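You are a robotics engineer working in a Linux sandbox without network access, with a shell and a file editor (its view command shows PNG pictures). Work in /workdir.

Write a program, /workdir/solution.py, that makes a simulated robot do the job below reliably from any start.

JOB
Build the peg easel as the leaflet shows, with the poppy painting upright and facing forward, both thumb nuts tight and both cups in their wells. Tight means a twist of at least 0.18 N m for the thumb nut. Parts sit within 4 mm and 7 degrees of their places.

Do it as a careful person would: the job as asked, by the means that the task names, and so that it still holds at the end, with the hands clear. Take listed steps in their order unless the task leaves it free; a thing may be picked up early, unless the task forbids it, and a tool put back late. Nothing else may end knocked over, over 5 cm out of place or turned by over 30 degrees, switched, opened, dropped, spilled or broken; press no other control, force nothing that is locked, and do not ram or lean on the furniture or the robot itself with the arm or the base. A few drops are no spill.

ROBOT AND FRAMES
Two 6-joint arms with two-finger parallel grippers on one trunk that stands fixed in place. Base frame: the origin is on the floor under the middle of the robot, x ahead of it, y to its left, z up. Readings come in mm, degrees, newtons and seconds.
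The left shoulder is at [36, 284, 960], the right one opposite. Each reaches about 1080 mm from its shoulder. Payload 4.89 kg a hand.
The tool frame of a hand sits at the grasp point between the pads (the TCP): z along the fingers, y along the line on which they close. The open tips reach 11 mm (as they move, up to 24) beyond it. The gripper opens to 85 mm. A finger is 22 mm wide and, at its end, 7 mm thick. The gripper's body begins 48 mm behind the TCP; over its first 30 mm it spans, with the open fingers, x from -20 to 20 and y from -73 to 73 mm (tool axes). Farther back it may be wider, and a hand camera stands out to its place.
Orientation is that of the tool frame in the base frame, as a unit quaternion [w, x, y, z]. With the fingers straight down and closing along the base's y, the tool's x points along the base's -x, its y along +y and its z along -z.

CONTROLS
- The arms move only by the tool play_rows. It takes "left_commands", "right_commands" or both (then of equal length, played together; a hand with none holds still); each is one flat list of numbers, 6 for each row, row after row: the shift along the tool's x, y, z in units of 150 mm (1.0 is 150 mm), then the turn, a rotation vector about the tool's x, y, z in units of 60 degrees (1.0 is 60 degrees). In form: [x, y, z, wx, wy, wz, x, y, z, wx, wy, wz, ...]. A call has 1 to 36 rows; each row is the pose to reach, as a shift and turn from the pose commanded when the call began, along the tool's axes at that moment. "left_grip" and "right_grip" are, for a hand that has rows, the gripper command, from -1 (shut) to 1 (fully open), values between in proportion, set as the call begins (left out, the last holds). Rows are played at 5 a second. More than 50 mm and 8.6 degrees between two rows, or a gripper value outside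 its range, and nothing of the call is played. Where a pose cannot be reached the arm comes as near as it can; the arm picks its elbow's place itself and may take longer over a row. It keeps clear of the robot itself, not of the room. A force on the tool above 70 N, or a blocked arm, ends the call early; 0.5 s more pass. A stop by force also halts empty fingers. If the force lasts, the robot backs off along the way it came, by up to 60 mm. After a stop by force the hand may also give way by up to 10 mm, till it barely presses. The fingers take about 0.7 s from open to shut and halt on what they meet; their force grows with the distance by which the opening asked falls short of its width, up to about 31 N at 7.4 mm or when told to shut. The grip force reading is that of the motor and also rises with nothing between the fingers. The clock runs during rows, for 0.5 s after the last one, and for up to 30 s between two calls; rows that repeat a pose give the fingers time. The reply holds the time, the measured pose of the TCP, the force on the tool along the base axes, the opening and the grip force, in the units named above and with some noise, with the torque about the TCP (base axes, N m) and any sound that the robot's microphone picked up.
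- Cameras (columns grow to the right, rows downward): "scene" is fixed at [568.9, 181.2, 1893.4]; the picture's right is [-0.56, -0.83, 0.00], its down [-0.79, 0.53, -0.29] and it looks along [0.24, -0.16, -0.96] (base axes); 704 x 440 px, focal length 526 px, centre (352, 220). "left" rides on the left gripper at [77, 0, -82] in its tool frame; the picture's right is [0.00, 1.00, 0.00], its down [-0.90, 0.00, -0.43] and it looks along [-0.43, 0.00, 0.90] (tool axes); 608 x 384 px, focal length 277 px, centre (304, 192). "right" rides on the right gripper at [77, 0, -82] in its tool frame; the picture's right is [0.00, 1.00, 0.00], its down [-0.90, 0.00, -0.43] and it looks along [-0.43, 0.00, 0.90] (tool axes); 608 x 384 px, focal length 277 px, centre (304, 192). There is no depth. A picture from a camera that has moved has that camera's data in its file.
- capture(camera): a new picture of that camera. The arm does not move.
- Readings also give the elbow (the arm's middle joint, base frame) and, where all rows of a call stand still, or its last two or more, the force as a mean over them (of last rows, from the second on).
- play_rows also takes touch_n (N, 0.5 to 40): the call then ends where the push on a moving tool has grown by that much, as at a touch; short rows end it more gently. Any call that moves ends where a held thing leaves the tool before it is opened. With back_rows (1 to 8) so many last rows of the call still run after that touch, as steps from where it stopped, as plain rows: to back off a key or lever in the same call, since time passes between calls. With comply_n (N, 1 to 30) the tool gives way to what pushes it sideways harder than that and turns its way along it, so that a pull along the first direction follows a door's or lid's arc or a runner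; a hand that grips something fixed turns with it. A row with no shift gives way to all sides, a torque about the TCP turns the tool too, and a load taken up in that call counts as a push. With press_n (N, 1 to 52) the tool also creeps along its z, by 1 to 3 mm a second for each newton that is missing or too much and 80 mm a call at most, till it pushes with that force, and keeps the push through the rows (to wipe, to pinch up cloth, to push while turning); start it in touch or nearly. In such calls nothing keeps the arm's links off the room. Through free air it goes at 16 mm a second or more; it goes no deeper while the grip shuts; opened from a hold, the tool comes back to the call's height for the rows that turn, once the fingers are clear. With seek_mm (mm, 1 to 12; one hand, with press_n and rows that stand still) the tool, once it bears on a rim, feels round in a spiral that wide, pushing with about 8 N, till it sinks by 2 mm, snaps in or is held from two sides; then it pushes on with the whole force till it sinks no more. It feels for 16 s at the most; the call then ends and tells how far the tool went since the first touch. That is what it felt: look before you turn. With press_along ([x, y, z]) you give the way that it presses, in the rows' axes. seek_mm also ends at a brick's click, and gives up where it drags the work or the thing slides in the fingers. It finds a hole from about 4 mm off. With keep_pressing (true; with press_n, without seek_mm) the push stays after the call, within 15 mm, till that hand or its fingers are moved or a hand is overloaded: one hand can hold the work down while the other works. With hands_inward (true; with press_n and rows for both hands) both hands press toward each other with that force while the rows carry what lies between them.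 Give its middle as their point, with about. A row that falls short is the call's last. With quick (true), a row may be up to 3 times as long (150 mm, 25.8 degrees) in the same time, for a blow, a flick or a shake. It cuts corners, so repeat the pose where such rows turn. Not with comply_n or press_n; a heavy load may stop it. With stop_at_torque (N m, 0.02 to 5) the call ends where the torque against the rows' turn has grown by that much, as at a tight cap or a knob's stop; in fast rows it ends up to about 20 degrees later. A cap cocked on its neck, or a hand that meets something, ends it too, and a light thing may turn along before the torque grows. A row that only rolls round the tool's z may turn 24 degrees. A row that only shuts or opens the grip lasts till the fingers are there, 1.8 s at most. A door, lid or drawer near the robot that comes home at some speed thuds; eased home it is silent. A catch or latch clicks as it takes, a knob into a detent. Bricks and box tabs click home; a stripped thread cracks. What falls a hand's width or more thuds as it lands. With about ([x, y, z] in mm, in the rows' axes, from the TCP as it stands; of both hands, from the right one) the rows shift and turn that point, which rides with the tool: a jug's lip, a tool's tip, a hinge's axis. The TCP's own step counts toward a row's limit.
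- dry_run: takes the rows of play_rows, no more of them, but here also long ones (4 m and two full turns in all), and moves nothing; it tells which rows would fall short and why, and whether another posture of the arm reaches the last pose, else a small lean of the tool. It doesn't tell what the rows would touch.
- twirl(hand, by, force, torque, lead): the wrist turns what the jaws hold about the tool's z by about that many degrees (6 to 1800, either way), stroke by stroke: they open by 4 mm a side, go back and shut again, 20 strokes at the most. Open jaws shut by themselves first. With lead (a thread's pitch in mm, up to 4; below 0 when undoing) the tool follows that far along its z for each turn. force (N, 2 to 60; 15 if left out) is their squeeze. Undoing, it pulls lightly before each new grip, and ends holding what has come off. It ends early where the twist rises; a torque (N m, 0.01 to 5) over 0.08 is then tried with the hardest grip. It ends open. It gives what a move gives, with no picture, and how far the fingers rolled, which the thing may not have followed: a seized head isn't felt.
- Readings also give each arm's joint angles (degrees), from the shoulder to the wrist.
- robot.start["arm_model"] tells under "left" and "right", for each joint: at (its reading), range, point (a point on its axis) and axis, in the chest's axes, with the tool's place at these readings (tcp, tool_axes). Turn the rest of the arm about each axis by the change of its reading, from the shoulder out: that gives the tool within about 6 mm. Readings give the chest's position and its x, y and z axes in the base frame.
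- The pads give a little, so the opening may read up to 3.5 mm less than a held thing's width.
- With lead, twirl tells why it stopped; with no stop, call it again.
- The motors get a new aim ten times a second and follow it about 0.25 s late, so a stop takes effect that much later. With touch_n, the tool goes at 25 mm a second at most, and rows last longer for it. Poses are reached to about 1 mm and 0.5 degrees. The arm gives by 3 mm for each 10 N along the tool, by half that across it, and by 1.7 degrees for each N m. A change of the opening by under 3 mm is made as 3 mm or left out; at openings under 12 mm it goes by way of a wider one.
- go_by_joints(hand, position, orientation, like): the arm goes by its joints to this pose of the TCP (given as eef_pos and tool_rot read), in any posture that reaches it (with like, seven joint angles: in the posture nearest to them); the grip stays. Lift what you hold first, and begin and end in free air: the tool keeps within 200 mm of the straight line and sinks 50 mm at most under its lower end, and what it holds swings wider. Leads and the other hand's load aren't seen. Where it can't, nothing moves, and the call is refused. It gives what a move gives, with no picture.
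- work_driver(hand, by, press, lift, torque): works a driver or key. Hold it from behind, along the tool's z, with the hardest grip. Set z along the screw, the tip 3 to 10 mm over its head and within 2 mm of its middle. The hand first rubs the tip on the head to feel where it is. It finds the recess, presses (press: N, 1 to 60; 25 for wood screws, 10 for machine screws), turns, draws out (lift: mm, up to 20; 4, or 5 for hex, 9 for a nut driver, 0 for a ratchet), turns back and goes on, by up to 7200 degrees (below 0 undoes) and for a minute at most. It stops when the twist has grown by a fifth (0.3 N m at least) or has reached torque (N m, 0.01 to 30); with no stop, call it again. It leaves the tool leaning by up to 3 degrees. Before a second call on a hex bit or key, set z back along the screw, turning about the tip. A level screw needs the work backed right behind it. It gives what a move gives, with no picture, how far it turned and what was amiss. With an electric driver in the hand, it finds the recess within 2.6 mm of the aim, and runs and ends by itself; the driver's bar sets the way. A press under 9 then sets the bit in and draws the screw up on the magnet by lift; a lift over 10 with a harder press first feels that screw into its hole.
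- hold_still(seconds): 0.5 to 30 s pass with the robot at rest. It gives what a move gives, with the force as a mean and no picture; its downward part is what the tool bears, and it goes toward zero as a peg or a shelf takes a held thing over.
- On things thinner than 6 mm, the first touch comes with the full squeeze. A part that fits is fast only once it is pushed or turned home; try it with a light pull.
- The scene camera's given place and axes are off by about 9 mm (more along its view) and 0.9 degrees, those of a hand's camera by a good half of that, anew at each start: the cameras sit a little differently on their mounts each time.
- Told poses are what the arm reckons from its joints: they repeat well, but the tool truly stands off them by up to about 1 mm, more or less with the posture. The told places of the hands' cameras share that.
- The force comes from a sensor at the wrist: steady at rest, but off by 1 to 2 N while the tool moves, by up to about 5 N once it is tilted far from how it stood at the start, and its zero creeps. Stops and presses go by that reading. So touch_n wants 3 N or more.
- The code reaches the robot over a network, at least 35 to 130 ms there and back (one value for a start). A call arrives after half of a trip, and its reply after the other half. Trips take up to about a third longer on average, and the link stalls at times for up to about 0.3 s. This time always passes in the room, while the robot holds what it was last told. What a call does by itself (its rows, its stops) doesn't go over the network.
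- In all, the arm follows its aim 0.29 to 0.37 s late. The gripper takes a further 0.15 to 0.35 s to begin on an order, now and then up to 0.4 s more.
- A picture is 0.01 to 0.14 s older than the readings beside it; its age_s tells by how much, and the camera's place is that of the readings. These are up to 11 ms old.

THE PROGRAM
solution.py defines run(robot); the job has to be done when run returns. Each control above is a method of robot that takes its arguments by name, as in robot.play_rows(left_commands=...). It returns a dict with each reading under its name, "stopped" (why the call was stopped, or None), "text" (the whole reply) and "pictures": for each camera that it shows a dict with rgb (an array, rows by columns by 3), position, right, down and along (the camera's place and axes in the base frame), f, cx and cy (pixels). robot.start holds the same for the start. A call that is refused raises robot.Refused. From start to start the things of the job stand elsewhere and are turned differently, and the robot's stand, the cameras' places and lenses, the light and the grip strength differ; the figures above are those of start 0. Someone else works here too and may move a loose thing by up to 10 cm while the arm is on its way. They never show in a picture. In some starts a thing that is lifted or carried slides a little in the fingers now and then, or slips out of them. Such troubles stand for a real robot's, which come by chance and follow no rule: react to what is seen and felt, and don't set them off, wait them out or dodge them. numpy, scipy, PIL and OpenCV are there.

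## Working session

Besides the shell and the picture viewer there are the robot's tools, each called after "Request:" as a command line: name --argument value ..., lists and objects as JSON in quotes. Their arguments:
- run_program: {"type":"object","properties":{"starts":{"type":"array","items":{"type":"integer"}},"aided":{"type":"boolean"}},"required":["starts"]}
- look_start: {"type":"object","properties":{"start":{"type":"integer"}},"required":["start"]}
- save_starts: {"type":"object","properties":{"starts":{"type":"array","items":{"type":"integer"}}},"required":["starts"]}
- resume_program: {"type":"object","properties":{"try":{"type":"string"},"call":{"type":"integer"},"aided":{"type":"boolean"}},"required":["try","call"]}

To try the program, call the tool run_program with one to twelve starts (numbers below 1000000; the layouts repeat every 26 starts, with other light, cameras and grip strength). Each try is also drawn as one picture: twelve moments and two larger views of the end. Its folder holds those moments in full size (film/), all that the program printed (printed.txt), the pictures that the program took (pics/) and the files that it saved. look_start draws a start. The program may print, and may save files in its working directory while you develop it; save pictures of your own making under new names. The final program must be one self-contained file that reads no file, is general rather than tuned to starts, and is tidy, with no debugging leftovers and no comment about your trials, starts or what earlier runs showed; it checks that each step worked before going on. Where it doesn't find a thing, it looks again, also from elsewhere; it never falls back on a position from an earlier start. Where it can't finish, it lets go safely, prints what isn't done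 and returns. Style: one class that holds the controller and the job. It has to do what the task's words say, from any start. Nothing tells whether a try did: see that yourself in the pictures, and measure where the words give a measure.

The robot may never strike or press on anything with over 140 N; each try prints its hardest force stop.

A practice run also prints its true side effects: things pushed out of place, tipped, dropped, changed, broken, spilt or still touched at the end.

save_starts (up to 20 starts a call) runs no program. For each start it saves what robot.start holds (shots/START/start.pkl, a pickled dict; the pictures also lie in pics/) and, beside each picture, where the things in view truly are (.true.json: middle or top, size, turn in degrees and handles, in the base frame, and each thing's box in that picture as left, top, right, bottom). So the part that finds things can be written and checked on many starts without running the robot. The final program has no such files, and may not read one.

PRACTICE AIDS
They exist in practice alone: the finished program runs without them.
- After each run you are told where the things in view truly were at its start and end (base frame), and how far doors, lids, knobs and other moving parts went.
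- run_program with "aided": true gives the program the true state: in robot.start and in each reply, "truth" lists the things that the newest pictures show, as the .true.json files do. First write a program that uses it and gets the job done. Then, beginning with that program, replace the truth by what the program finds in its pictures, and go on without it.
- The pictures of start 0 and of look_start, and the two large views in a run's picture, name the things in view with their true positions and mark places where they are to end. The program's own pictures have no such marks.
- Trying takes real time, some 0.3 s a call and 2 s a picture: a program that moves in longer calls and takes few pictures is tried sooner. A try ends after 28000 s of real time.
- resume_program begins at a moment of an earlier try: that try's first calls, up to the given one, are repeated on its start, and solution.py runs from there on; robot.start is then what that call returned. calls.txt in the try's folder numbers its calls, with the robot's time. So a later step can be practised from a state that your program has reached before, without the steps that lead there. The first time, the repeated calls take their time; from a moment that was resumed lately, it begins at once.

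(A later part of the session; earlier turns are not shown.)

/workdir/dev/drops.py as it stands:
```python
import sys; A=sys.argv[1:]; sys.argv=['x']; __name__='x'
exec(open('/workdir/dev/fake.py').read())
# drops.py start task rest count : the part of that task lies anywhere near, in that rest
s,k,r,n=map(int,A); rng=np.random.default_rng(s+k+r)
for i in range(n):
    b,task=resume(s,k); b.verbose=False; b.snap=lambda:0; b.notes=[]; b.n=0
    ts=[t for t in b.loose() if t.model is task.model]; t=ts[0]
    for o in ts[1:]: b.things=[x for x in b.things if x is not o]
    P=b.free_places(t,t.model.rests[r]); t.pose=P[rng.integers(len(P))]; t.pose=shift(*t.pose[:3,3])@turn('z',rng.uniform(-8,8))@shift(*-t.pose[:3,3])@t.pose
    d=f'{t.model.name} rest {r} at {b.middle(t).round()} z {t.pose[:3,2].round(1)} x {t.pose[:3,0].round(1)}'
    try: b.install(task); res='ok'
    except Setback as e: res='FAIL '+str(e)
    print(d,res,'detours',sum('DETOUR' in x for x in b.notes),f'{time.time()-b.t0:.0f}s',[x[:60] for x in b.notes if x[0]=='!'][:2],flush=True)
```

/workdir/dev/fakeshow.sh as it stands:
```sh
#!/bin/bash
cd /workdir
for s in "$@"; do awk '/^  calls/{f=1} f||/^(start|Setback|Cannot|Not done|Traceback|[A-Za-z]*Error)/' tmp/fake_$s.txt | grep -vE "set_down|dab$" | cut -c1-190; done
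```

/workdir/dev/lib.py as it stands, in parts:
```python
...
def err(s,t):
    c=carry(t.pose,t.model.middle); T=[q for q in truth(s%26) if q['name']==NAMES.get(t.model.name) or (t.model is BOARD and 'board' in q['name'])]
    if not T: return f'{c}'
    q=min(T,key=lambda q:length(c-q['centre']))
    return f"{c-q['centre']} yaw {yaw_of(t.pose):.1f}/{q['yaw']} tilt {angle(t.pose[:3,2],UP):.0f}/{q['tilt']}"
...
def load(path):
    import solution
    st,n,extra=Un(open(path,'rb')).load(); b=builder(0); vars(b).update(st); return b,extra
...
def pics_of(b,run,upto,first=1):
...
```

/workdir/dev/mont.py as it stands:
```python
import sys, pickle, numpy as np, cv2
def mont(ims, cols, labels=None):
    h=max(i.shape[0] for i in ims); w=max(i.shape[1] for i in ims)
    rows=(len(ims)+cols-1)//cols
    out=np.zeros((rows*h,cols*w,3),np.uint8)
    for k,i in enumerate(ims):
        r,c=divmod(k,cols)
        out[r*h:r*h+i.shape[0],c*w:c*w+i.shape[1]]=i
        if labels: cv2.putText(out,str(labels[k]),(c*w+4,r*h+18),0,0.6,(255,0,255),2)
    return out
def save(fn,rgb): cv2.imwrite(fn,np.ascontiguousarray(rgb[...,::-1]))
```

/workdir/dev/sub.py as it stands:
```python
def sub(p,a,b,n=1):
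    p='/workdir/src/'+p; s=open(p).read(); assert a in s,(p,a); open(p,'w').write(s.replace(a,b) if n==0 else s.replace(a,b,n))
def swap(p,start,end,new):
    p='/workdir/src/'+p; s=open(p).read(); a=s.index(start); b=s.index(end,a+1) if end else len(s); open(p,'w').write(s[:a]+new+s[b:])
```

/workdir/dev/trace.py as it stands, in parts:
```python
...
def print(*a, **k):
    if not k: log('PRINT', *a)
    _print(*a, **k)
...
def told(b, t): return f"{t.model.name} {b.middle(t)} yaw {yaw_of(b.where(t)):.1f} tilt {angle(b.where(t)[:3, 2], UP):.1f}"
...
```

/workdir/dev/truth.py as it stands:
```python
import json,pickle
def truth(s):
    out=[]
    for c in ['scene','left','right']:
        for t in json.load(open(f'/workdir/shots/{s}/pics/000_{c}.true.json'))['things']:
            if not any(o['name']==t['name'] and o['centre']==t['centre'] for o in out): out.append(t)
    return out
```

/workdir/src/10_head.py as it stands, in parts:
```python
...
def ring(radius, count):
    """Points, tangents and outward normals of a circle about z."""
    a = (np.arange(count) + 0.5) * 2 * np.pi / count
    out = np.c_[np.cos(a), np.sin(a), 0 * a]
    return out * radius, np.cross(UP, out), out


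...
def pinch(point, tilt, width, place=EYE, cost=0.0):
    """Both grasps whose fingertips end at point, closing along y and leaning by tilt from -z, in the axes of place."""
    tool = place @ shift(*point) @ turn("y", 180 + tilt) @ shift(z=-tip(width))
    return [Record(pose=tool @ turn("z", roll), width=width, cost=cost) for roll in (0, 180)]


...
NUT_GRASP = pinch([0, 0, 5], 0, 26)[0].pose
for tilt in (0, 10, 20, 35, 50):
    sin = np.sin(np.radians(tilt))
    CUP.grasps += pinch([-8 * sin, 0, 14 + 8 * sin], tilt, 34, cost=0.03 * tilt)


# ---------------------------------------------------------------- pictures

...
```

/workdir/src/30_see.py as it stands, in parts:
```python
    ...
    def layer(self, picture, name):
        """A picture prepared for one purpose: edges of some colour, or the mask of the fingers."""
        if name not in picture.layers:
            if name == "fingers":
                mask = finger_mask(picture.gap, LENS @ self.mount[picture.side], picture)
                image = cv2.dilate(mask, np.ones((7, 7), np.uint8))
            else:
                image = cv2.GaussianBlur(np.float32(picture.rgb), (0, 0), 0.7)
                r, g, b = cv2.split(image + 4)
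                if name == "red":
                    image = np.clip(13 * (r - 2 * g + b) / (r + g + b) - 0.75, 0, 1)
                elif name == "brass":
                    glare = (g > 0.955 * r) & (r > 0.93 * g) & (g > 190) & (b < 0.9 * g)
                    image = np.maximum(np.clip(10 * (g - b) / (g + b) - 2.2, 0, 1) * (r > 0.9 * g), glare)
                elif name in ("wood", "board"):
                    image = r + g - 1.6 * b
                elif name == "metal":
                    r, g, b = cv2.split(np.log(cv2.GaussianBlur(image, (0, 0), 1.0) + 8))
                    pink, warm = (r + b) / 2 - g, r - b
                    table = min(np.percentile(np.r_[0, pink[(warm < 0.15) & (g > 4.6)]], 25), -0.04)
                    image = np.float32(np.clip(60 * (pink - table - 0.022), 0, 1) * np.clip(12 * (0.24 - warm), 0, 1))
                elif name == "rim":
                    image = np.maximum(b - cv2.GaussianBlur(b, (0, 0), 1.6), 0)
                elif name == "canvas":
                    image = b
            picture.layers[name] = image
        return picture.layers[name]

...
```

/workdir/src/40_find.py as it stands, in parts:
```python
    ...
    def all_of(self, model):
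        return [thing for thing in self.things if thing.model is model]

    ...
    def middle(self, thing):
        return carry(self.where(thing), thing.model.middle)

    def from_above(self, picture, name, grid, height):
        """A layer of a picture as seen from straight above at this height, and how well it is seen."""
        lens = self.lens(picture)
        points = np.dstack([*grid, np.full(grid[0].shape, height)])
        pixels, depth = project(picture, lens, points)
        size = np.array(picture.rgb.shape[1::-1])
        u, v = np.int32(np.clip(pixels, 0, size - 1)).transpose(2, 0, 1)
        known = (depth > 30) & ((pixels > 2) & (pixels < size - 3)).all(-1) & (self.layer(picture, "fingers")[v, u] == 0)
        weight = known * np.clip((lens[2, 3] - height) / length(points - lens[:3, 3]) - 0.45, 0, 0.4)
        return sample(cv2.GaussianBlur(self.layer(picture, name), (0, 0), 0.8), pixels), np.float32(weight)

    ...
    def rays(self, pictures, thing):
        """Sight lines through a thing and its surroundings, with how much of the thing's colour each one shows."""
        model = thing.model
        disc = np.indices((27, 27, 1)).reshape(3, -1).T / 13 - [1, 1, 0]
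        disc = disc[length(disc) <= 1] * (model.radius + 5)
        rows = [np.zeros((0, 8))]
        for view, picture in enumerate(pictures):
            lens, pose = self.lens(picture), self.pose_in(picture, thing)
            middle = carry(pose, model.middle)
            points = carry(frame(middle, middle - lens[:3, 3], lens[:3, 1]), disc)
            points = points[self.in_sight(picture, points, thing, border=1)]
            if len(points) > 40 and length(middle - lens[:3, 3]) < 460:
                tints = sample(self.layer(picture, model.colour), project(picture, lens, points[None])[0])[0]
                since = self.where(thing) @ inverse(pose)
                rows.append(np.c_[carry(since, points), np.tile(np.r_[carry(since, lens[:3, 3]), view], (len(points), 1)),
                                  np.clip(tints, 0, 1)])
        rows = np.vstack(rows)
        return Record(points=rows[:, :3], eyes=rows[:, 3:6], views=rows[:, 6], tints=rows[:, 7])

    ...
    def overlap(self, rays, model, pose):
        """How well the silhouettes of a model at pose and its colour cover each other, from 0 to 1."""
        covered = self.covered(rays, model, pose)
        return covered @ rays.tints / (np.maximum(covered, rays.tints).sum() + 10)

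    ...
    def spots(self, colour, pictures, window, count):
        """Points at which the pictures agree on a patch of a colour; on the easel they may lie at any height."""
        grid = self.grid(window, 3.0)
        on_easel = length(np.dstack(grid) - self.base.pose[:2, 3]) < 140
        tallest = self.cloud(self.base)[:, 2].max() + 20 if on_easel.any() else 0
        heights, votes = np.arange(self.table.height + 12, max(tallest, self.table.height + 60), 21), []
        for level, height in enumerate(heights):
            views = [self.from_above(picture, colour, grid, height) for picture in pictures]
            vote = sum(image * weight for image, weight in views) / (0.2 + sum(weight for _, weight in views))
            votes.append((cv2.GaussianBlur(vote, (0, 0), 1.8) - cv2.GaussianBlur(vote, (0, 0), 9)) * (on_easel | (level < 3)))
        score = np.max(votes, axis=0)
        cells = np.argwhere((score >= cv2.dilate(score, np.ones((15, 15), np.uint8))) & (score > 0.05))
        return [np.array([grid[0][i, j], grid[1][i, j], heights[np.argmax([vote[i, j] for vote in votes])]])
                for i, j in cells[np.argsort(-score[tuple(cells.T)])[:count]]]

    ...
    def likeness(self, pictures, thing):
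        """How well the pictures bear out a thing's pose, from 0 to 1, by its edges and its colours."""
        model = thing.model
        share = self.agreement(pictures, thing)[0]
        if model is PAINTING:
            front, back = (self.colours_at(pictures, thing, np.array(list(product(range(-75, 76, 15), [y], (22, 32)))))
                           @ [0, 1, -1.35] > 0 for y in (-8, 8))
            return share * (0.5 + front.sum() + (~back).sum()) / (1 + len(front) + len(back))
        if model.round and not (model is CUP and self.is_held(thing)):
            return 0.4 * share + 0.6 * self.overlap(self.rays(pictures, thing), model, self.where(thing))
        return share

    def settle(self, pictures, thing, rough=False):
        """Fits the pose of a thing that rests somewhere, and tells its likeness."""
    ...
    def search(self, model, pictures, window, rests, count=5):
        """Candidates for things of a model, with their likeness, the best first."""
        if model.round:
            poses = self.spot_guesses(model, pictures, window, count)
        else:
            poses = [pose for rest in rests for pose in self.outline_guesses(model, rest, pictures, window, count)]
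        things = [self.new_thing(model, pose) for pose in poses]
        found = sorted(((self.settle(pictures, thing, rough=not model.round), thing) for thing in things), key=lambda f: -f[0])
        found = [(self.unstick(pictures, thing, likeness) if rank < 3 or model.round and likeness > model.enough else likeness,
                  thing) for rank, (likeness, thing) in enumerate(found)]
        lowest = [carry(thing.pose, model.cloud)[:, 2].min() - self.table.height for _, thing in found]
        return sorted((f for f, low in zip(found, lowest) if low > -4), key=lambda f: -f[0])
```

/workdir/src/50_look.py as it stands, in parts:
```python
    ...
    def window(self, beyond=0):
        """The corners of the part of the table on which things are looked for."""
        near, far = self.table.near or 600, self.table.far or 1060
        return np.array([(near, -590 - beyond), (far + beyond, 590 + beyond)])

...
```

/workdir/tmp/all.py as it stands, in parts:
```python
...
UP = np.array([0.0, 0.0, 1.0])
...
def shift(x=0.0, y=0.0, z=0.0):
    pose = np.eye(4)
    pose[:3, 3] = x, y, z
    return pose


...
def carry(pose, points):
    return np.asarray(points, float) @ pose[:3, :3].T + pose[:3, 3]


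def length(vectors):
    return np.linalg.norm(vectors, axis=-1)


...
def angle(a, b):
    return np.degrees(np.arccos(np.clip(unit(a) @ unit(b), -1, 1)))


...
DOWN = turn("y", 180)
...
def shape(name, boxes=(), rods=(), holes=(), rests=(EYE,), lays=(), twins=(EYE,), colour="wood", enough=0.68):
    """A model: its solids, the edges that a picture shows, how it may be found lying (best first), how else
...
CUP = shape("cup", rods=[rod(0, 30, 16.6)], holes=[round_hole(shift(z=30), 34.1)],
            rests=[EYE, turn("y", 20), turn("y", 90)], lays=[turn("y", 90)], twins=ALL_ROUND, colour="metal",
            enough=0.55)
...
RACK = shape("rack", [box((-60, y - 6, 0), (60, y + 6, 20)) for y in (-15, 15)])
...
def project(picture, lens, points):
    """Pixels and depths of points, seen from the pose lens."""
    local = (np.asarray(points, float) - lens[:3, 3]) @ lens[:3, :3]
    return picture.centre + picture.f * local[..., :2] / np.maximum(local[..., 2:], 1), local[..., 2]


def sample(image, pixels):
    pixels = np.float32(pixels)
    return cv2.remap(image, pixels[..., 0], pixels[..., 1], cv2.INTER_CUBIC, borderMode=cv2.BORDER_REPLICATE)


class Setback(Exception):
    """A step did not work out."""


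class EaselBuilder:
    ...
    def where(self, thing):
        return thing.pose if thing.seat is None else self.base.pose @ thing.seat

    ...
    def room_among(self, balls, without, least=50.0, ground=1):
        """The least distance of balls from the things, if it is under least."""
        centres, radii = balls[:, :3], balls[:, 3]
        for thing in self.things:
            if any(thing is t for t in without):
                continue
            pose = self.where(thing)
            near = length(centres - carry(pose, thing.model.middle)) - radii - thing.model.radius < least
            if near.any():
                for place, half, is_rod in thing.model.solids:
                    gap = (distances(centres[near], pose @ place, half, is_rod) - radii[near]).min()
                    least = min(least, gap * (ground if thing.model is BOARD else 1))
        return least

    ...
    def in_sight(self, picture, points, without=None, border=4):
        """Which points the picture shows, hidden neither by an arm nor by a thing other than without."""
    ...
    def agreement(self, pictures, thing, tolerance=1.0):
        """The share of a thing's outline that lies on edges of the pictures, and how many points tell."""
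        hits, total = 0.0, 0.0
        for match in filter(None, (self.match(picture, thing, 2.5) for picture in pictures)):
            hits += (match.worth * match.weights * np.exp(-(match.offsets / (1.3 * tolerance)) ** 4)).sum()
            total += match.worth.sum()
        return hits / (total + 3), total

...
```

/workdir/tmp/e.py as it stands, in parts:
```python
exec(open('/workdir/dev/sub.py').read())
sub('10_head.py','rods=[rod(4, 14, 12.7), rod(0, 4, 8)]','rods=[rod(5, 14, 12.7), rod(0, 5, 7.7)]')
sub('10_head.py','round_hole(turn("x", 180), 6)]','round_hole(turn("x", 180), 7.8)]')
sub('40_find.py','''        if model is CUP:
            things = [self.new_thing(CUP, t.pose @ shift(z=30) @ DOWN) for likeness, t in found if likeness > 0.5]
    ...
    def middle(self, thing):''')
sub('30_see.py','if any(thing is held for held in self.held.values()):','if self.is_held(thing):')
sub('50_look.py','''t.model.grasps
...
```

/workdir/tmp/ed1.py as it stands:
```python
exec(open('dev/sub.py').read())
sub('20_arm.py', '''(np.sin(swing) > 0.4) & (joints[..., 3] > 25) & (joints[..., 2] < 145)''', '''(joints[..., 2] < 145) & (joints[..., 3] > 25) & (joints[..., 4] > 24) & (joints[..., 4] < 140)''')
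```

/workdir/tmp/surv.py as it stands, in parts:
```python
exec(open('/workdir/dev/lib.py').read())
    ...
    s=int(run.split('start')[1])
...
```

```bash
cd /workdir; export OMP_NUM_THREADS=1 OPENBLAS_NUM_THREADS=1; cat > tmp/surv3.py <<'E'
exec(open('/workdir/dev/lib.py').read())
def get(s):
    run=glob.glob(f'/workdir/runs/02[78]_start{s}')[0]; f=glob.glob(run+'/c*_stock.pkl')
    b,_=load(f[0]); return b,pics_of(b,run.split('/')[-1],45)[:12]
out=[]
for s in (1,20,15,4):
    b,P=get(s); self=b
    print(s,[q['centre'] for q in truth(s) if q['name']=='dipper cup'])
    b.things=[x for x in b.things if not x.model.round and x.model is not RACK]
    print(np.array(b.spots('metal',P,b.window(),12)).tolist())
    grid=b.grid(b.window(),3.0); V=[]
    for height in (752,773):
        views = [self.from_above(picture, 'metal', grid, height) for picture in P]
        vote = sum(image * weight for image, weight in views) / (0.2 + sum(weight for _, weight in views)); V.append(vote)
    out.append(np.hstack(V))
W=max(o.shape[1] for o in out)
cv2.imwrite('/workdir/tmp/v.png',cv2.resize(np.uint8(np.clip(np.vstack(out),0,1)*255),None,fx=2,fy=2))
E
python3 tmp/surv3.py
```

```text
1 [[654.0, 153.0, 760.0], [658.0, -351.0, 760.0]]
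[[652.4523881771466, -353.0, 773.0], [979.4523881771466, -71.0, 773.0], [610.4523881771466, -74.0, 752.0], [610.4523881771466, 343.0, 752.0], [610.4523881771466, 76.0, 752.0], [610.4523881771466, 22.0, 752.0], [610.4523881771466, -26.0, 752.0], [610.4523881771466, -146.0, 752.0], [718.4523881771466, -494.0, 794.0], [610.4523881771466, -218.0, 773.0], [610.4523881771466, -275.0, 773.0], [652.4523881771466, 157.0, 773.0]]
20 [[695.0, 327.0, 761.0], [650.0, -325.0, 759.0]]
[[697.3257865865796, 328.0, 773.0], [979.3257865865796, 133.0, 773.0], [610.3257865865796, 76.0, 752.0], [610.3257865865796, -80.0, 752.0], [637.3257865865796, -320.0, 752.0], [610.3257865865796, 358.0, 752.0], [610.3257865865796, -20.0, 752.0], [610.3257865865796, -239.0, 773.0], [610.3257865865796, -173.0, 752.0], [610.3257865865796, 286.0, 752.0], [979.3257865865796, 247.0, 794.0], [979.3257865865796, 295.0, 794.0]]
15 [[653.0, 212.0, 759.0], [668.0, -422.0, 759.0]]
[[666.4089429050142, -422.0, 773.0], [651.4089429050142, 211.0, 773.0], [612.4089429050142, -74.0, 752.0], [612.4089429050142, 76.0, 752.0], [612.4089429050142, 28.0, 752.0], [612.4089429050142, 340.0, 752.0], [612.4089429050142, -35.0, 752.0], [612.4089429050142, -143.0, 752.0], [612.4089429050142, -341.0, 752.0], [612.4089429050142, -218.0, 773.0], [612.4089429050142, -254.0, 773.0], [612.4089429050142, -371.0, 752.0]]
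4 [[702.0, 326.0, 759.0], [698.0, -335.0, 758.0]]
[[698.760825737003, 325.0, 773.0], [695.760825737003, -335.0, 773.0], [659.760825737003, -434.0, 773.0], [659.760825737003, 394.0, 773.0], [659.760825737003, -260.0, 773.0], [659.760825737003, 472.0, 794.0], [659.760825737003, -386.0, 773.0], [659.760825737003, 142.0, 773.0], [659.760825737003, 40.0, 773.0], [659.760825737003, -215.0, 773.0], [659.760825737003, 211.0, 773.0], [659.760825737003, 262.0, 773.0]]
```

View /workdir/tmp/v.png

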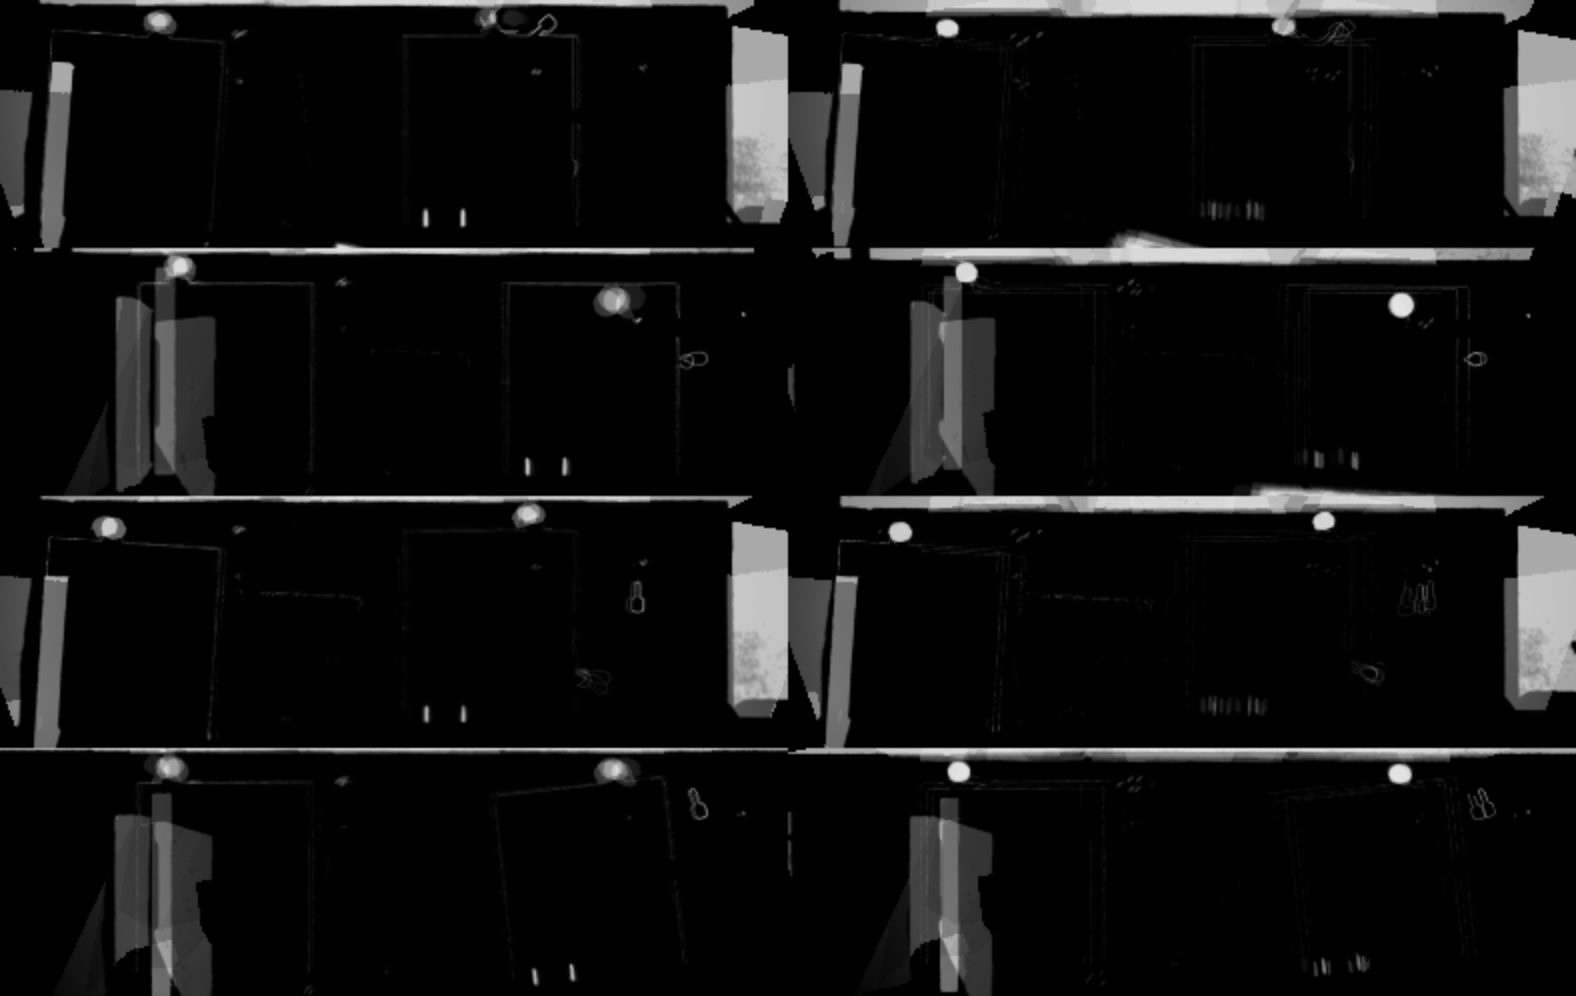

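```bash
cd /workdir; export OMP_NUM_THREADS=1 OPENBLAS_NUM_THREADS=1; python3 - <<'E'
exec(open('dev/sub.py').read())
sub('40_find.py',"""            votes.append((cv2.GaussianBlur(vote, (0, 0), 1.8) - cv2.GaussianBlur(vote, (0, 0), 9)) * (on_easel | (level < 3)))
""","""            votes.append(blobs(cv2.GaussianBlur(vote, (0, 0), 1.8), 10) * (on_easel | (level < 3)))
""")
sub('10_head.py',"class Setback(",'''def blobs(image, radius):
    """By how much each cell outshines all pairs of opposite cells this far away: lines and edges get nothing."""
    padded, (rows, columns) = np.pad(image, radius, mode="edge"), image.shape
    around = np.array([padded[i:i + rows, j:j + columns] for i, j, _ in np.int32(ring(radius, 24)[0] + radius + 0.5)])
    return image - np.minimum(around[:12], around[12:]).max(0)


class Setback(''')
E
python3 tmp/surv3.py | sed 's/\.[0-9]*//g'; timeout 500 python3 tmp/surv.py 1 20 15 6 7 9
```

```text
1 [[654, 153, 760], [658, -351, 760]]Traceback (most recent call last):
  File "<stdin>", line 5, in <module>
  File "<string>", line 2, in sub
AssertionError: ('/workdir/src/10_head.py', 'class Setback(')
Traceback (most recent call last):
  File "/workdir/tmp/surv3.py", line 10, in <module>
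    print(np.array(b.spots('metal',P,b.window(),12)).tolist())
                   ~~~~~~~^^^^^^^^^^^^^^^^^^^^^^^^^
  File "/workdir/tmp/all.py", line 1098, in spots
    votes.append(blobs(cv2.GaussianBlur(vote, (0, 0), 1.8), 10) * (on_easel | (level < 3)))
                 ^^^^^
NameError: name 'blobs' is not defined. Did you mean: 'glob'?
Traceback (most recent call last):
  File "/workdir/tmp/surv.py", line 11, in <module>
    try: b.take_stock(); res='ok'
         ~~~~~~~~~~~~^^
  File "/workdir/tmp/all.py", line 1259, in take_stock
    for likeness, thing in self.search(model, pictures, self.window(), rests, 3 + 2 * count + attempt):
                           ~~~~~~~~~~~^^^^^^^^^^^^^^^^^^^^^^^^^^^^^^^^^^^^^^^^^^^^^^^^^^^^^^^^^^^^^^^^
  File "/workdir/tmp/all.py", line 1190, in search
    poses = self.spot_guesses(model, pictures, window, count)
  File "/workdir/tmp/all.py", line 1109, in spot_guesses
    for spot in self.spots(model.colour, pictures, window, count):
                ~~~~~~~~~~^^^^^^^^^^^^^^^^^^^^^^^^^^^^^^^^^^^^^^^
  File "/workdir/tmp/all.py", line 1098, in spots
    votes.append(blobs(cv2.GaussianBlur(vote, (0, 0), 1.8), 10) * (on_easel | (level < 3)))
                 ^^^^^
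NameError: name 'blobs' is not defined. Did you mean: 'glob'?
```

```bash
cd /workdir; export OMP_NUM_THREADS=1 OPENBLAS_NUM_THREADS=1; python3 - <<'E'
exec(open('dev/sub.py').read())
sub('20_arm.py' if 'class Setback(' in open('src/20_arm.py').read() else '10_head.py',"class Setback(",'''def blobs(image, radius):
    """By how much each cell outshines all pairs of opposite cells this far away: lines and edges get nothing."""
    padded, (rows, columns) = np.pad(image, radius, mode="edge"), image.shape
    around = np.array([padded[i:i + rows, j:j + columns] for i, j, _ in np.int32(ring(radius, 24)[0] + radius + 0.5)])
    return image - np.minimum(around[:12], around[12:]).max(0)


class Setback(''')
E
python3 tmp/surv3.py | sed 's/\.[0-9]*//g'; timeout 500 python3 tmp/surv.py 1 20 15 6 7 9; ls tmp/fake_*
```

```text
1 [[654, 153, 760], [658, -351, 760]]
[[652, -353, 773], [721, -494, 794], [649, 157, 773], [679, 514, 794], [625, -482, 794], [976, -77, 773], [610, 529, 752], [922, 550, 773], [916, 514, 752], [943, -509, 794], [922, -566, 752], [937, 46, 752]]
20 [[695, 327, 761], [650, -325, 759]]
[[697, 328, 773], [613, -455, 773], [649, -317, 773], [979, 124, 773], [610, -512, 773], [613, 511, 773], [733, -353, 794], [979, 505, 794], [937, 199, 752], [937, 256, 752], [697, -410, 752], [979, 244, 794]]
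15 [[653, 212, 759], [668, -422, 759]]
[[648, 211, 773], [666, -422, 773], [672, 517, 773], [741, -506, 794], [615, -500, 773], [612, 514, 752], [915, 517, 752], [930, -572, 752], [639, 478, 794], [750, 475, 794], [939, 49, 752], [939, 103, 752]]
4 [[702, 326, 759], [698, -335, 758]]
[[698, 325, 773], [695, -335, 773], [773, -356, 794], [995, -350, 794], [659, -557, 773], [659, -521, 794], [995, 268, 752], [1001, 211, 752], [773, -392, 773], [917, -365, 794], [776, -575, 794], [932, -389, 794]]
1 again ['cup'] 610.4330557605409 22s painting 0.50 [ 0.33 -5.5  -3.89] yaw 176.3/176.0 tilt 3/0
6 ok 610.765251129945 24s
7 ok 662.9294471942446 24s
9 ok 610.0274487974727 26s
15 ok 612.5392366103576 24s cup 0.82 [-0.58 -1.34 -0.93] yaw 179.7/-154.0 tilt 168/18 cup 0.69 [-0.49 -0.33  1.23] yaw -179.7/34.0 tilt 162/21
20 ok 610.7633726458533 25s cup 0.63 [ -48.13 -191.65    9.82] yaw 44.8/133.0 tilt 142/17
tmp/fake_10.txt
tmp/fake_11.txt
tmp/fake_12.txt
tmp/fake_13.txt
tmp/fake_14.txt
tmp/fake_15.txt
tmp/fake_16.txt
tmp/fake_17.txt
tmp/fake_4.txt
tmp/fake_5.txt
tmp/fake_6.txt
tmp/fake_7.txt
tmp/fake_8.txt
tmp/fake_9.txt
```

```bash
cd /workdir; export OMP_NUM_THREADS=1 OPENBLAS_NUM_THREADS=1; python3 - <<'E'
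exec(open('dev/sub.py').read())
sub('30_see.py',"""                image = cv2.dilate(mask, np.ones((7, 7), np.uint8))
""","""                image = cv2.dilate(mask, np.ones((7, 7), np.uint8))
            elif name == "backdrop":
                lens, pixels = self.lens(picture), np.dstack(np.indices(picture.rgb.shape[:2])[::-1])
                sights = np.dstack([(pixels - picture.centre) / picture.f, np.ones(pixels.shape[:2])]) @ lens[:3, :3].T
                ahead = lens[0, 3] + sights[..., 0] * (lens[2, 3] - self.table.height) / np.maximum(-sights[..., 2], 0.01)
                grey = np.uint8(self.layer(picture, "metal") > 0.4)
                wide = cv2.morphologyEx(grey, cv2.MORPH_OPEN, np.ones((61, 61), np.uint8))
                image = np.float32(cv2.dilate(wide | (ahead < (self.table.near or 0)), np.ones((5, 5), np.uint8)))
""")
sub('30_see.py','''"""A picture prepared for one purpose: edges of some colour, or the mask of the fingers."""''','''"""A picture prepared for one purpose: how much it shows of some colour, or a mask of the fingers or of the
        backdrop (the floor and wide grey faces, against which a cup's colour tells nothing)."""''')
sub('40_find.py',"""        weight = known * np.clip(""","""        if name == "metal":
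            known &= self.layer(picture, "backdrop")[v, u] == 0
        weight = known * np.clip(""")
sub('40_find.py',"""            if len(points) > 40 and length(middle - lens[:3, 3]) < 460:
                tints = sample(self.layer(picture, model.colour), project(picture, lens, points[None])[0])[0]
""","""            if model is CUP and len(points):
                points = points[sample(self.layer(picture, "backdrop"), project(picture, lens, points[None])[0])[0] < 0.5]
            if len(points) > 40 and length(middle - lens[:3, 3]) < 460:
                tints = sample(self.layer(picture, model.colour), project(picture, lens, points[None])[0])[0]
""")
sub('40_find.py',"""        lowest = [carry(thing.pose, model.cloud)[:, 2].min() - self.table.height for _, thing in found]
        return sorted((f for f, low in zip(found, lowest) if low > -4), key=lambda f: -f[0])""",
"""        return sorted((f for f in found if self.is_on_table(f[1])), key=lambda f: -f[0])

    def is_on_table(self, thing):
        lowest = carry(thing.pose, thing.model.cloud)[:, 2].min()
        return lowest > self.table.height - 4 and self.middle(thing)[0] > (self.table.near or 0) - 2""")
E
python3 tmp/surv3.py | sed 's/\.[0-9]*//g'; timeout 500 python3 tmp/surv.py 1 20 15 4 19 13
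```

```text
1 [[654, 153, 760], [658, -351, 760]]
[[652, -353, 773], [649, 154, 773], [721, -494, 794], [976, -77, 773], [745, 508, 752], [943, -509, 794], [922, -566, 752], [937, 46, 752], [937, 103, 752], [913, 517, 752], [883, 523, 794], [856, 526, 794]]
20 [[695, 327, 761], [650, -325, 759]]
[[697, 328, 773], [646, -323, 773], [979, 124, 773], [733, -353, 794], [979, 505, 794], [937, 199, 752], [937, 256, 752], [979, 373, 794], [697, -410, 752], [979, 442, 794], [922, -386, 794], [979, 220, 773]]
15 [[653, 212, 759], [668, -422, 759]]
[[648, 214, 773], [663, -422, 773], [741, -506, 794], [903, 520, 752], [738, 508, 752], [930, -572, 752], [855, 583, 794], [939, 49, 752], [939, 103, 752], [747, -566, 752], [987, 331, 794], [660, -233, 752]]
4 [[702, 326, 759], [698, -335, 758]]
[[692, -335, 773], [695, 325, 773], [773, -356, 794], [995, -350, 794], [995, 268, 752], [1001, 211, 752], [773, -392, 773], [917, -365, 794], [776, -575, 794], [959, -407, 752], [794, -308, 794], [731, 451, 752]]
1 ok 610.4330557605409 22s painting 0.50 [ 0.33 -5.5  -3.89] yaw 176.3/176.0 tilt 3/0 cup 0.72 [-0.32 -0.58 -1.57] yaw 179.8/104.0 tilt 160/24
4 ok 659.8495033731595 27s
13 ok 609.999693078386 26s
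15 ok 612.5392366103576 27s cup 0.82 [-0.61 -1.36 -1.26] yaw -179.6/-154.0 tilt 169/18
19 ok 659.6486646262315 28s
20 ok 610.7633726458533 31s cup 0.72 [-0.78  2.04 -2.49] yaw 179.8/133.0 tilt 169/17
```

```bash
cd /workdir; export OMP_NUM_THREADS=1 OPENBLAS_NUM_THREADS=1; cat tmp/cups.py; cat > tmp/flip.py <<'E'
exec(open('/workdir/dev/lib.py').read())
def both(b,P,t):
    out=[]; start=t.pose
    if start[2,2]<0: start=start@shift(z=30)@DOWN
    for pose in (start,start@shift(z=30)@DOWN):
        t.pose=pose; l=b.settle(P,t); out.append(f"{l:.2f} (edge {b.agreement(P,t)[0]:.2f} tilt {angle(t.pose[:3,2],UP):.0f})")
    t.pose=start; return ' vs flipped '.join(out)
for s in (1,2,4,15,20,3):
    run=glob.glob(f'/workdir/runs/02[78]_start{s}')[0]; f=glob.glob(run+'/c*_stock.pkl'); b,_=load(f[0]); A=pics_of(b,run.split('/')[-1],2000)
    b.things=[t for t in b.things if t.model is not RACK]
    for t in b.all_of(CUP):
        print(s,err(s,t).split('yaw')[1],'survey',both(b,A[:12],t))
        C=[p for p in A[12:] if 150<length(p.told[:3,3]-b.middle(t))<300 and b.in_sight(p,carry(t.pose,CUP.cloud),t).mean()>.9 and length(project(p,p.told,b.middle(t))[0]-[304,160])<40]
        if C: print('      close',[p.n for p in C[:3]],both(b,C[:3],t))
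E
timeout 500 python3 tmp/flip.py
```

```text
exec(open('/workdir/dev/lib.py').read())
which=sys.argv[1]; rows=[]
for f in sorted(glob.glob('runs/028_start*/c*_drop.pkl'),key=lambda f:(int(f.split('start')[1].split('/')[0]),f)):
    b,(thing,wide,close,t,k)=load(f)
    if thing.model.name not in which.split(','): continue
    b.things=[q for q in b.things if q is not thing]; c=np.array(t['centre'],float); out=f"{f[14:24]:11s}{thing.model.name} tilt {t['tilt']:3d}"; r=[]
    for pics,half in ((wide,150),(close,30)):
        t0=time.time(); b.random=np.random.default_rng(0)
        mid=b.middle(thing)[:2] if half>100 and np.abs(b.middle(thing)[:2]-c[:2]).max()<140 else c[:2]
        F=[x for x in b.search(thing.model,pics,np.array([mid-half,mid+half]),thing.model.rests,5 if half>100 else 2) if not b.crowded(x[1])]
        if not F: out+=' | none'+' '*50; r+=[None]*3; continue
        l,q=F[0]; wrong=[x[0] for x in F if length(b.middle(x[1])-c)>20]; flip=[x[0] for x in F if length(b.middle(x[1])-c)<20 and angle(x[1].pose[:3,2],q.pose[:3,2])>35]
        out+=f" | {l:.2f} (e {b.agreement(pics,q)[0]:.2f}) err {length(b.middle(q)-c):5.1f} tilt {angle(q.pose[:3,2],UP):3.0f} flip {max(flip+[0]):.2f} wrong {max(wrong+[0]):.2f} {time.time()-t0:.0f}s"
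        r+=[crop(b,p,q,150,True,c,q.model.radius*1.6) for p in pics]
    print(out,flush=True)
    o=np.hstack([x if x is not None else np.zeros((150,150,3),np.uint8) for x in (r+[None]*6)[:6]]); cv2.putText(o,f[14:24]+f" {t['tilt']}",(2,12),0,.45,(255,0,255)); rows.append(o)
n=(len(rows)+1)//2
rows+= [rows[0]*0]*(2*n-len(rows))
cv2.imwrite('tmp/v.png',np.hstack([np.vstack(rows[:n]),np.vstack(rows[n:])])[...,::-1])
1  -169.2/-83.0 tilt 23/24 survey 0.83 (edge 0.85 tilt 23) vs flipped 0.77 (edge 0.70 tilt 157)
      close [908, 910, 912] 0.83 (edge 0.77 tilt 24) vs flipped 0.73 (edge 0.52 tilt 161)
1  -6.6/104.0 tilt 23/24 survey 0.72 (edge 0.80 tilt 23) vs flipped 0.66 (edge 0.67 tilt 157)
      close [957, 961, 963] 0.83 (edge 0.77 tilt 23) vs flipped 0.70 (edge 0.45 tilt 155)
2  -119.3/-169.0 tilt 20/21 survey 0.79 (edge 0.85 tilt 19) vs flipped 0.75 (edge 0.72 tilt 161)
      close [771, 774, 778] 0.83 (edge 0.86 tilt 20) vs flipped 0.75 (edge 0.63 tilt 163)
2  1.0/-126.0 tilt 0/0 survey 0.83 (edge 0.90 tilt 0) vs flipped 0.73 (edge 0.66 tilt 177)
      close [818, 822, 826] 0.85 (edge 0.93 tilt 1) vs flipped 0.64 (edge 0.47 tilt 177)
4  -175.2/-77.0 tilt 20/21 survey 0.82 (edge 0.83 tilt 21) vs flipped 0.78 (edge 0.67 tilt 162)
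      close [827, 830, 832] 0.85 (edge 0.85 tilt 20) vs flipped 0.72 (edge 0.54 tilt 160)
4  -0.3/-55.0 tilt 15/15 survey 0.81 (edge 0.79 tilt 15) vs flipped 0.76 (edge 0.68 tilt 169)
      close [789, 791, 793] 0.83 (edge 0.83 tilt 14) vs flipped 0.73 (edge 0.57 tilt 167)
15  -3.8/34.0 tilt 20/21 survey 0.82 (edge 0.82 tilt 21) vs flipped 0.76 (edge 0.70 tilt 159)
      close [71, 74, 78] 0.86 (edge 0.85 tilt 21) vs flipped 0.70 (edge 0.45 tilt 158)
15  4.8/-154.0 tilt 18/18 survey 0.80 (edge 0.80 tilt 19) vs flipped 0.81 (edge 0.74 tilt 169)
      close [115, 118, 120] 0.83 (edge 0.81 tilt 18) vs flipped 0.69 (edge 0.49 tilt 163)
20  -8.1/-64.0 tilt 2/0 survey 0.82 (edge 0.86 tilt 1) vs flipped 0.73 (edge 0.60 tilt 175)
      close [136, 138, 140] 0.85 (edge 0.89 tilt 0) vs flipped 0.69 (edge 0.48 tilt 176)
20  91.3/133.0 tilt 15/17 survey 0.76 (edge 0.78 tilt 16) vs flipped 0.75 (edge 0.70 tilt 170)
      close [174, 176, 179] 0.83 (edge 0.77 tilt 16) vs flipped 0.75 (edge 0.57 tilt 168)
3  50.8/93.0 tilt 1/0 survey 0.87 (edge 0.90 tilt 1) vs flipped 0.75 (edge 0.61 tilt 176)
      close [834, 836, 840] 0.88 (edge 0.90 tilt 1) vs flipped 0.76 (edge 0.61 tilt 177)
3  10.3/8.0 tilt 1/0 survey 0.85 (edge 0.88 tilt 0) vs flipped 0.76 (edge 0.65 tilt 177)
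      close [879, 881, 883] 0.88 (edge 0.90 tilt 0) vs flipped 0.73 (edge 0.52 tilt 177)
```

```bash
cd /workdir; ps aux | grep fake.py | head -3; dev/fakeshow.sh $(seq 4 25) 2>/dev/null | cut -c1-150
```

```text
agent     9478  0.0  0.0   4320  2628 ?        S    20:30   0:00 grep fake.py
start 4
  calls 677 pics 184 rows 4394 64s
start 5
  calls 670 pics 182 rows 4368 69s
start 6
  calls 702 pics 188 rows 4595 70s 
     grasp left nut 9.0 open 40 z [-0.82  0.   -0.57] DETOUR 3
start 7
  calls 661 pics 182 rows 4270 65s
start 8
  calls 701 pics 188 rows 4581 66s 
     grasp left nut 4.3 open 40 z [-0.71  0.   -0.71] DETOUR 3
start 9
  calls 674 pics 182 rows 4424 66s
start 10
  calls 723 pics 194 rows 4805 75s 
     grasp left nut 4.2 open 40 z [-0.42  0.   -0.91] DETOUR 3 
     grasp left nut 3.3 open 40 z [-0.42  0.   -0.91] DETOUR 3
start 11
  calls 737 pics 196 rows 4823 87s 
     grasp left peg 7.0 open 58 z [ 0.  1. -0.] DETOUR 3 
     grasp left nut 4.2 open 40 z [-0.42  0.   -0.91] DETOUR 3
start 12
  calls 737 pics 196 rows 4922 99s 
     grasp right nut 4.4 open 40 z [-0.71  0.   -0.71] DETOUR 3 
     grasp left nut 3.8 open 40 z [-0.71  0.   -0.71] DETOUR 3 
start 13
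  calls 676 pics 184 rows 4500 75s
start 14
  calls 722 pics 192 rows 4723 88s 
     grasp left nut 3.9 open 40 z [-0.42  0.   -0.91] DETOUR 3 
     grasp left nut 7.5 open 33 z [-0.82  0.   -0.57] DETOUR 3
start 15
  calls 707 pics 188 rows 4665 74s 
     grasp left nut 3.6 open 40 z [-0.42  0.   -0.91] DETOUR 3
start 16
  calls 704 pics 186 rows 4683 96s 
     grasp right nut 6.6 open 33 z [-0.42  0.   -0.91] DETOUR 3 
start 17
  calls 694 pics 184 rows 4647 81s
start 18
  calls 743 pics 196 rows 4901 112s 
     grasp left peg 10.2 open 19.4 z [-1.  0. -0.] DETOUR 3 
     grasp left nut 6.8 open 40 z [-0.71  0.   -0.71] DETOUR 3 
start 19
  calls 715 pics 190 rows 4742 72s 
     !HIT left -1.2 198.8 (np.float64(-1.2), 'peg block', 1, array([  5., -18.,   1.]), np.float64(6.0)) grasp 
     grasp left nut 4.1 open 40 z [-0.42  0.   -0.91] DETOUR 3
start 20
  calls 671 pics 182 rows 4363 80s
start 21
  calls 665 pics 184 rows 4323 68s
start 22
  calls 703 pics 188 rows 4608 83s 
     grasp left peg 8.9 open 30 z [-1.  0. -0.] DETOUR 3 
start 23
  calls 659 pics 180 rows 4366 76s
start 24
```

```bash
cd /workdir; export OMP_NUM_THREADS=1 OPENBLAS_NUM_THREADS=1; python3 - <<'E'
exec(open('dev/sub.py').read())
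sub('40_find.py',"""            return 0.4 * share + 0.6 * self.overlap(self.rays(pictures, thing), model, self.where(thing))
""","""            pose = self.where(thing)
            overturned = model is CUP and pose[2, 2] < -0.6
            return 0.4 * share + 0.6 * self.overlap(self.rays(pictures, thing), model, pose) - 0.04 * overturned
""")
sub('10_head.py',"""for tilt in (0, 10, 20, 35, 50):
    sin = np.sin(np.radians(tilt))
    CUP.grasps += pinch([-8 * sin, 0, 14 + 8 * sin], tilt, 34, cost=0.03 * tilt)
""","""for tilt in (0, 10, 20, 35, 50):
    sin = np.sin(np.radians(tilt))
    CUP.grasps += pinch([-8 * sin, 0, 14 + 8 * sin], tilt, 34, cost=0.03 * tilt)
for tilt, point in ((40, [-5, 0, 12]), (90, [-7, 0, 15]), (130, [-6, 0, 13]), (140, [-5, 0, 14]), (180, [0, 0, 16])):
    CUP.grasps += pinch(point, tilt, 34, cost=2)
""")
E
sed -i 's/b.free_places(t,t.model.rests\[r\])/b.free_places(t,t.model.rests[r] if r<9 else resting(DOWN,t.model.cloud,t.model.middle),rng.uniform(-300,300))[:150]/' dev/drops.py; timeout 280 python3 dev/drops.py 8 10 2 8;  timeout 280 python3 dev/drops.py 5 10 9 5
```

```text
cup rest 2 at [704.  89. 762.] z [ 0.6 -0.8  0. ] x [ 0. -0. -1.] ok detours 1 64s ["!HIT right -1.3 119.6 (np.float64(-1.3), 'base', 0, array([-"]
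cup rest 2 at [750. 180. 762.] z [0.7 0.7 0. ] x [ 0.  0. -1.] ok detours 1 11s []
cup rest 2 at [ 707. -316.  762.] z [-0.6 -0.8  0. ] x [-0. -0. -1.] ok detours 0 5s []
cup rest 2 at [705.  90. 762.] z [-0. -1.  0.] x [-0. -0. -1.] ok detours 1 64s ["!HIT right -1.3 119.6 (np.float64(-1.3), 'base', 0, array([-"]
cup rest 2 at [795.  91. 762.] z [-1.   0.1  0. ] x [-0.  0. -1.] ok detours 0 14s []
cup rest 2 at [ 797. -315.  762.] z [0.1 1.  0. ] x [ 0.  0. -1.] ok detours 1 60s ["!HIT right -1.3 119.6 (np.float64(-1.3), 'base', 0, array([1"]
cup rest 2 at [752. 361. 756.] z [-0.6  0.8  0. ] x [-0.  0. -1.] ok detours 1 10s []
cup rest 9 at [705. 495. 755.] z [ 0.  0. -1.] x [-1. -0. -0.] ok detours 1 52s ["!HIT left -1.3 81.3 (np.float64(-1.3), 'base', 0, array([-11"]
cup rest 9 at [705. 405. 755.] z [ 0.  0. -1.] x [-1. -0. -0.] ok detours 1 57s ["!HIT left -1.3 81.3 (np.float64(-1.3), 'base', 0, array([-11"]
cup rest 9 at [840. 225. 761.] z [ 0. -0. -1.] x [-1.   0.1 -0. ] ok detours 1 56s ["!HIT left -1.3 81.3 (np.float64(-1.3), 'base', 0, array([-11"]
cup rest 9 at [660.   0. 755.] z [ 0.  0. -1.] x [-1.  -0.1 -0. ] ok detours 1 65s ["!HIT left -1.3 59.1 (np.float64(-1.3), 'base', 0, array([-11"]
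```

```bash
cd /workdir; grep -h -A1 -E "FIND AGAIN" runs/027_start*/log.txt | grep -v '^--' | cut -c1-150 | head -40; echo; grep -E "SETBACK|===|FIND|found|grasp" runs/027_start6/log.txt | cut -c1-170 | head -24; ls runs/027_start6/*recover*; ls runs/027_start6 | head -50 | tr '\n' ' '
```

```text
[732] FIND AGAIN cup [653.61 152.2  759.17] yaw -6.6 tilt 23.0
[734]      pegs 1473.1 [[60.9, -4.4, 55.6], [-59.5, -4.7, 55.4]]
[515] FIND AGAIN rail [867.51 269.29 752.1 ] yaw 12.4 tilt 1.1
[521]   found rail [828.1  219.51 754.44] yaw 11.1 tilt 1.0
[311] FIND AGAIN base [ 724.54 -100.79  769.28] yaw -89.5 tilt 0.2
[319] survey; known ['base', 'parts board', 'parts board', 'ledge', 'holder', 'painting', 'upright', 'upright', 'rail', 'peg block', 'cup', 'cup', 'nu
[382] FIND AGAIN base [ 720.33 -103.08  769.2 ] yaw -90.0 tilt 0.2
[390] survey; known ['base', 'parts board', 'parts board', 'ledge', 'holder', 'painting', 'upright', 'upright', 'rail', 'peg block', 'cup', 'cup', 'nu
[460] FIND AGAIN base [ 719.52 -105.37  769.32] yaw -89.3 tilt 0.2
[468] survey; known ['base', 'parts board', 'parts board', 'ledge', 'holder', 'painting', 'upright', 'upright', 'rail', 'peg block', 'cup', 'cup', 'nu
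[541] FIND AGAIN base [ 719.28 -110.82  769.84] yaw -89.2 tilt 0.2
[549] survey; known ['base', 'parts board', 'parts board', 'ledge', 'holder', 'painting', 'upright', 'upright', 'rail', 'peg block', 'cup', 'cup', 'nu
[622] FIND AGAIN base [ 718.74 -121.21  770.69] yaw -89.0 tilt 0.2
[630] survey; known ['base', 'parts board', 'parts board', 'ledge', 'holder', 'painting', 'upright', 'upright', 'rail', 'peg block', 'cup', 'cup', 'nu
[697] FIND AGAIN base [ 718.97 -122.48  770.78] yaw -88.7 tilt 0.2
[705] survey; known ['base', 'parts board', 'parts board', 'ledge', 'holder', 'painting', 'upright', 'upright', 'rail', 'peg block', 'cup', 'cup', 'nu
[776] FIND AGAIN base [ 718.6  -122.49  771.04] yaw -88.7 tilt 0.2
[784] survey; known ['base', 'parts board', 'parts board', 'ledge', 'holder', 'painting', 'upright', 'upright', 'rail', 'peg block', 'cup', 'cup', 'nu
[78] FIND AGAIN upright [818.14 203.7  754.96] yaw -90.3 tilt 89.8
[85]   found upright [791.44 182.88 755.31] yaw -90.4 tilt 90.2
[688] FIND AGAIN nut [693.5  -18.76 747.  ] yaw 0.0 tilt 0.0
[690]      pegs 1329.1 [[-58.9, -4.0, 55.6], [60.2, -3.9, 55.6]]
[729] FIND AGAIN nut [705.53  89.68 747.  ] yaw 0.0 tilt 0.0
[732]      pegs 1420.4 [[-59.0, -4.1, 55.5], [60.1, -3.9, 55.5]]
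[963] FIND AGAIN cup [738.55 118.88 755.  ] yaw 0.0 tilt 0.0
[965]      pegs 1980.3 [[-59.4, -3.4, 55.5], [60.0, -3.5, 55.5]]
[1041] FIND AGAIN cup [738.55 118.88 755.  ] yaw 0.0 tilt 0.0
[1044]      pegs 2142.2 [[-59.2, -3.5, 55.5], [60.1, -3.6, 55.4]]
[1111] FIND AGAIN cup [738.55 118.88 755.  ] yaw 0.0 tilt 0.0
[1113]      pegs 2286.7 [[-59.2, -3.4, 55.6], [60.2, -3.5, 55.5]]
[1184] FIND AGAIN cup [738.55 118.88 755.  ] yaw 0.0 tilt 0.0
[1186]      pegs 2435.6 [[-59.2, -3.8, 55.6], [60.2, -3.8, 55.5]]
[1254] FIND AGAIN cup [738.55 118.88 755.  ] yaw 0.0 tilt 0.0
[1256]      pegs 2584.9 [[-59.3, -3.6, 55.6], [60.1, -3.7, 55.5]]
[1329] FIND AGAIN cup [738.55 118.88 755.  ] yaw 0.0 tilt 0.0
[1331]      pegs 2736.8 [[-59.3, -3.7, 55.7], [60.1, -3.7, 55.6]]
[1400] FIND AGAIN cup [738.55 118.88 755.  ] yaw 0.0 tilt 0.0
[1402]      pegs 2884.7 [[-59.3, -3.7, 55.5], [60.0, -3.6, 55.5]]

[30] === move base
[35] grasp right base cost 2.5 open 52 tip [ 0.    8.36 25.66] z [ 0.   -0.21 -0.98] x [1. 0. 0.] 
[53] === install upright t 115.6 real 166
[58] grasp left upright cost 1.9 open 34 tip [ 0.    2.1  62.91] z [ 0.    0.95 -0.31] x [ 0.   -0.31 -0.95] 
[67] SETBACK in grasp : the fingers met something on their way to the upright
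[72] === install upright t 155.8 real 200
[78] FIND AGAIN upright [818.14 203.7  754.96] yaw -90.3 tilt 89.8
[85]   found upright [791.44 182.88 755.31] yaw -90.4 tilt 90.2
[91] SETBACK in fetch : no grasp can take the upright
[91] PRINT Setback: no grasp can take the upright.
[98] === install upright t 212.7 real 248
[103] SETBACK in fetch : no grasp can take the upright
[103] PRINT Setback: no grasp can take the upright.
[110] === install upright t 242.8 real 274
[115] SETBACK in fetch : no grasp can take the upright
[115] PRINT Setback: no grasp can take the upright.
[123] === install upright t 274.0 real 299
[128] SETBACK in fetch : no grasp can take the upright
[128] PRINT Setback: no grasp can take the upright.
[135] === install upright t 304.2 real 324
[140] SETBACK in fetch : no grasp can take the upright
[140] PRINT Setback: no grasp can take the upright.
[148] === install upright t 335.6 real 350
[153] SETBACK in fetch : no grasp can take the upright
runs/027_start6/c0067_recover.pkl
runs/027_start6/c0091_recover.pkl
runs/027_start6/c0103_recover.pkl
runs/027_start6/c0115_recover.pkl
runs/027_start6/c0128_recover.pkl
runs/027_start6/c0140_recover.pkl
runs/027_start6/c0153_recover.pkl
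c0030_move.pkl c0030_stock.pkl c0053_install.pkl c0067_recover.pkl c0072_install.pkl c0091_recover.pkl c0098_install.pkl c0103_recover.pkl c0110_install.pkl c0115_recover.pkl c0123_install.pkl c0128_recover.pkl c0135_install.pkl c0140_recover.pkl c0148_install.pkl c0153_recover.pkl c0161_install.pkl calls.txt film film.png log.txt o0035_inspect_base.jpg o0053_inspect_base.jpg o0053_review.jpg o0058_inspect_upright.jpg o0072_inspect_base.jpg o0091_inspect_upright.jpg o0098_inspect_base.jpg o0103_inspect_upright.jpg o0110_inspect_base.jpg o0115_inspect_upright.jpg o0123_inspect_base.jpg o0128_inspect_upright.jpg o0135_inspect_base.jpg o0140_inspect_upright.jpg o0148_inspect_base.jpg o0153_inspect_upright.jpg o0161_inspect_base.jpg o0166_inspect_upright.jpg pics printed.txt solution.py 
```

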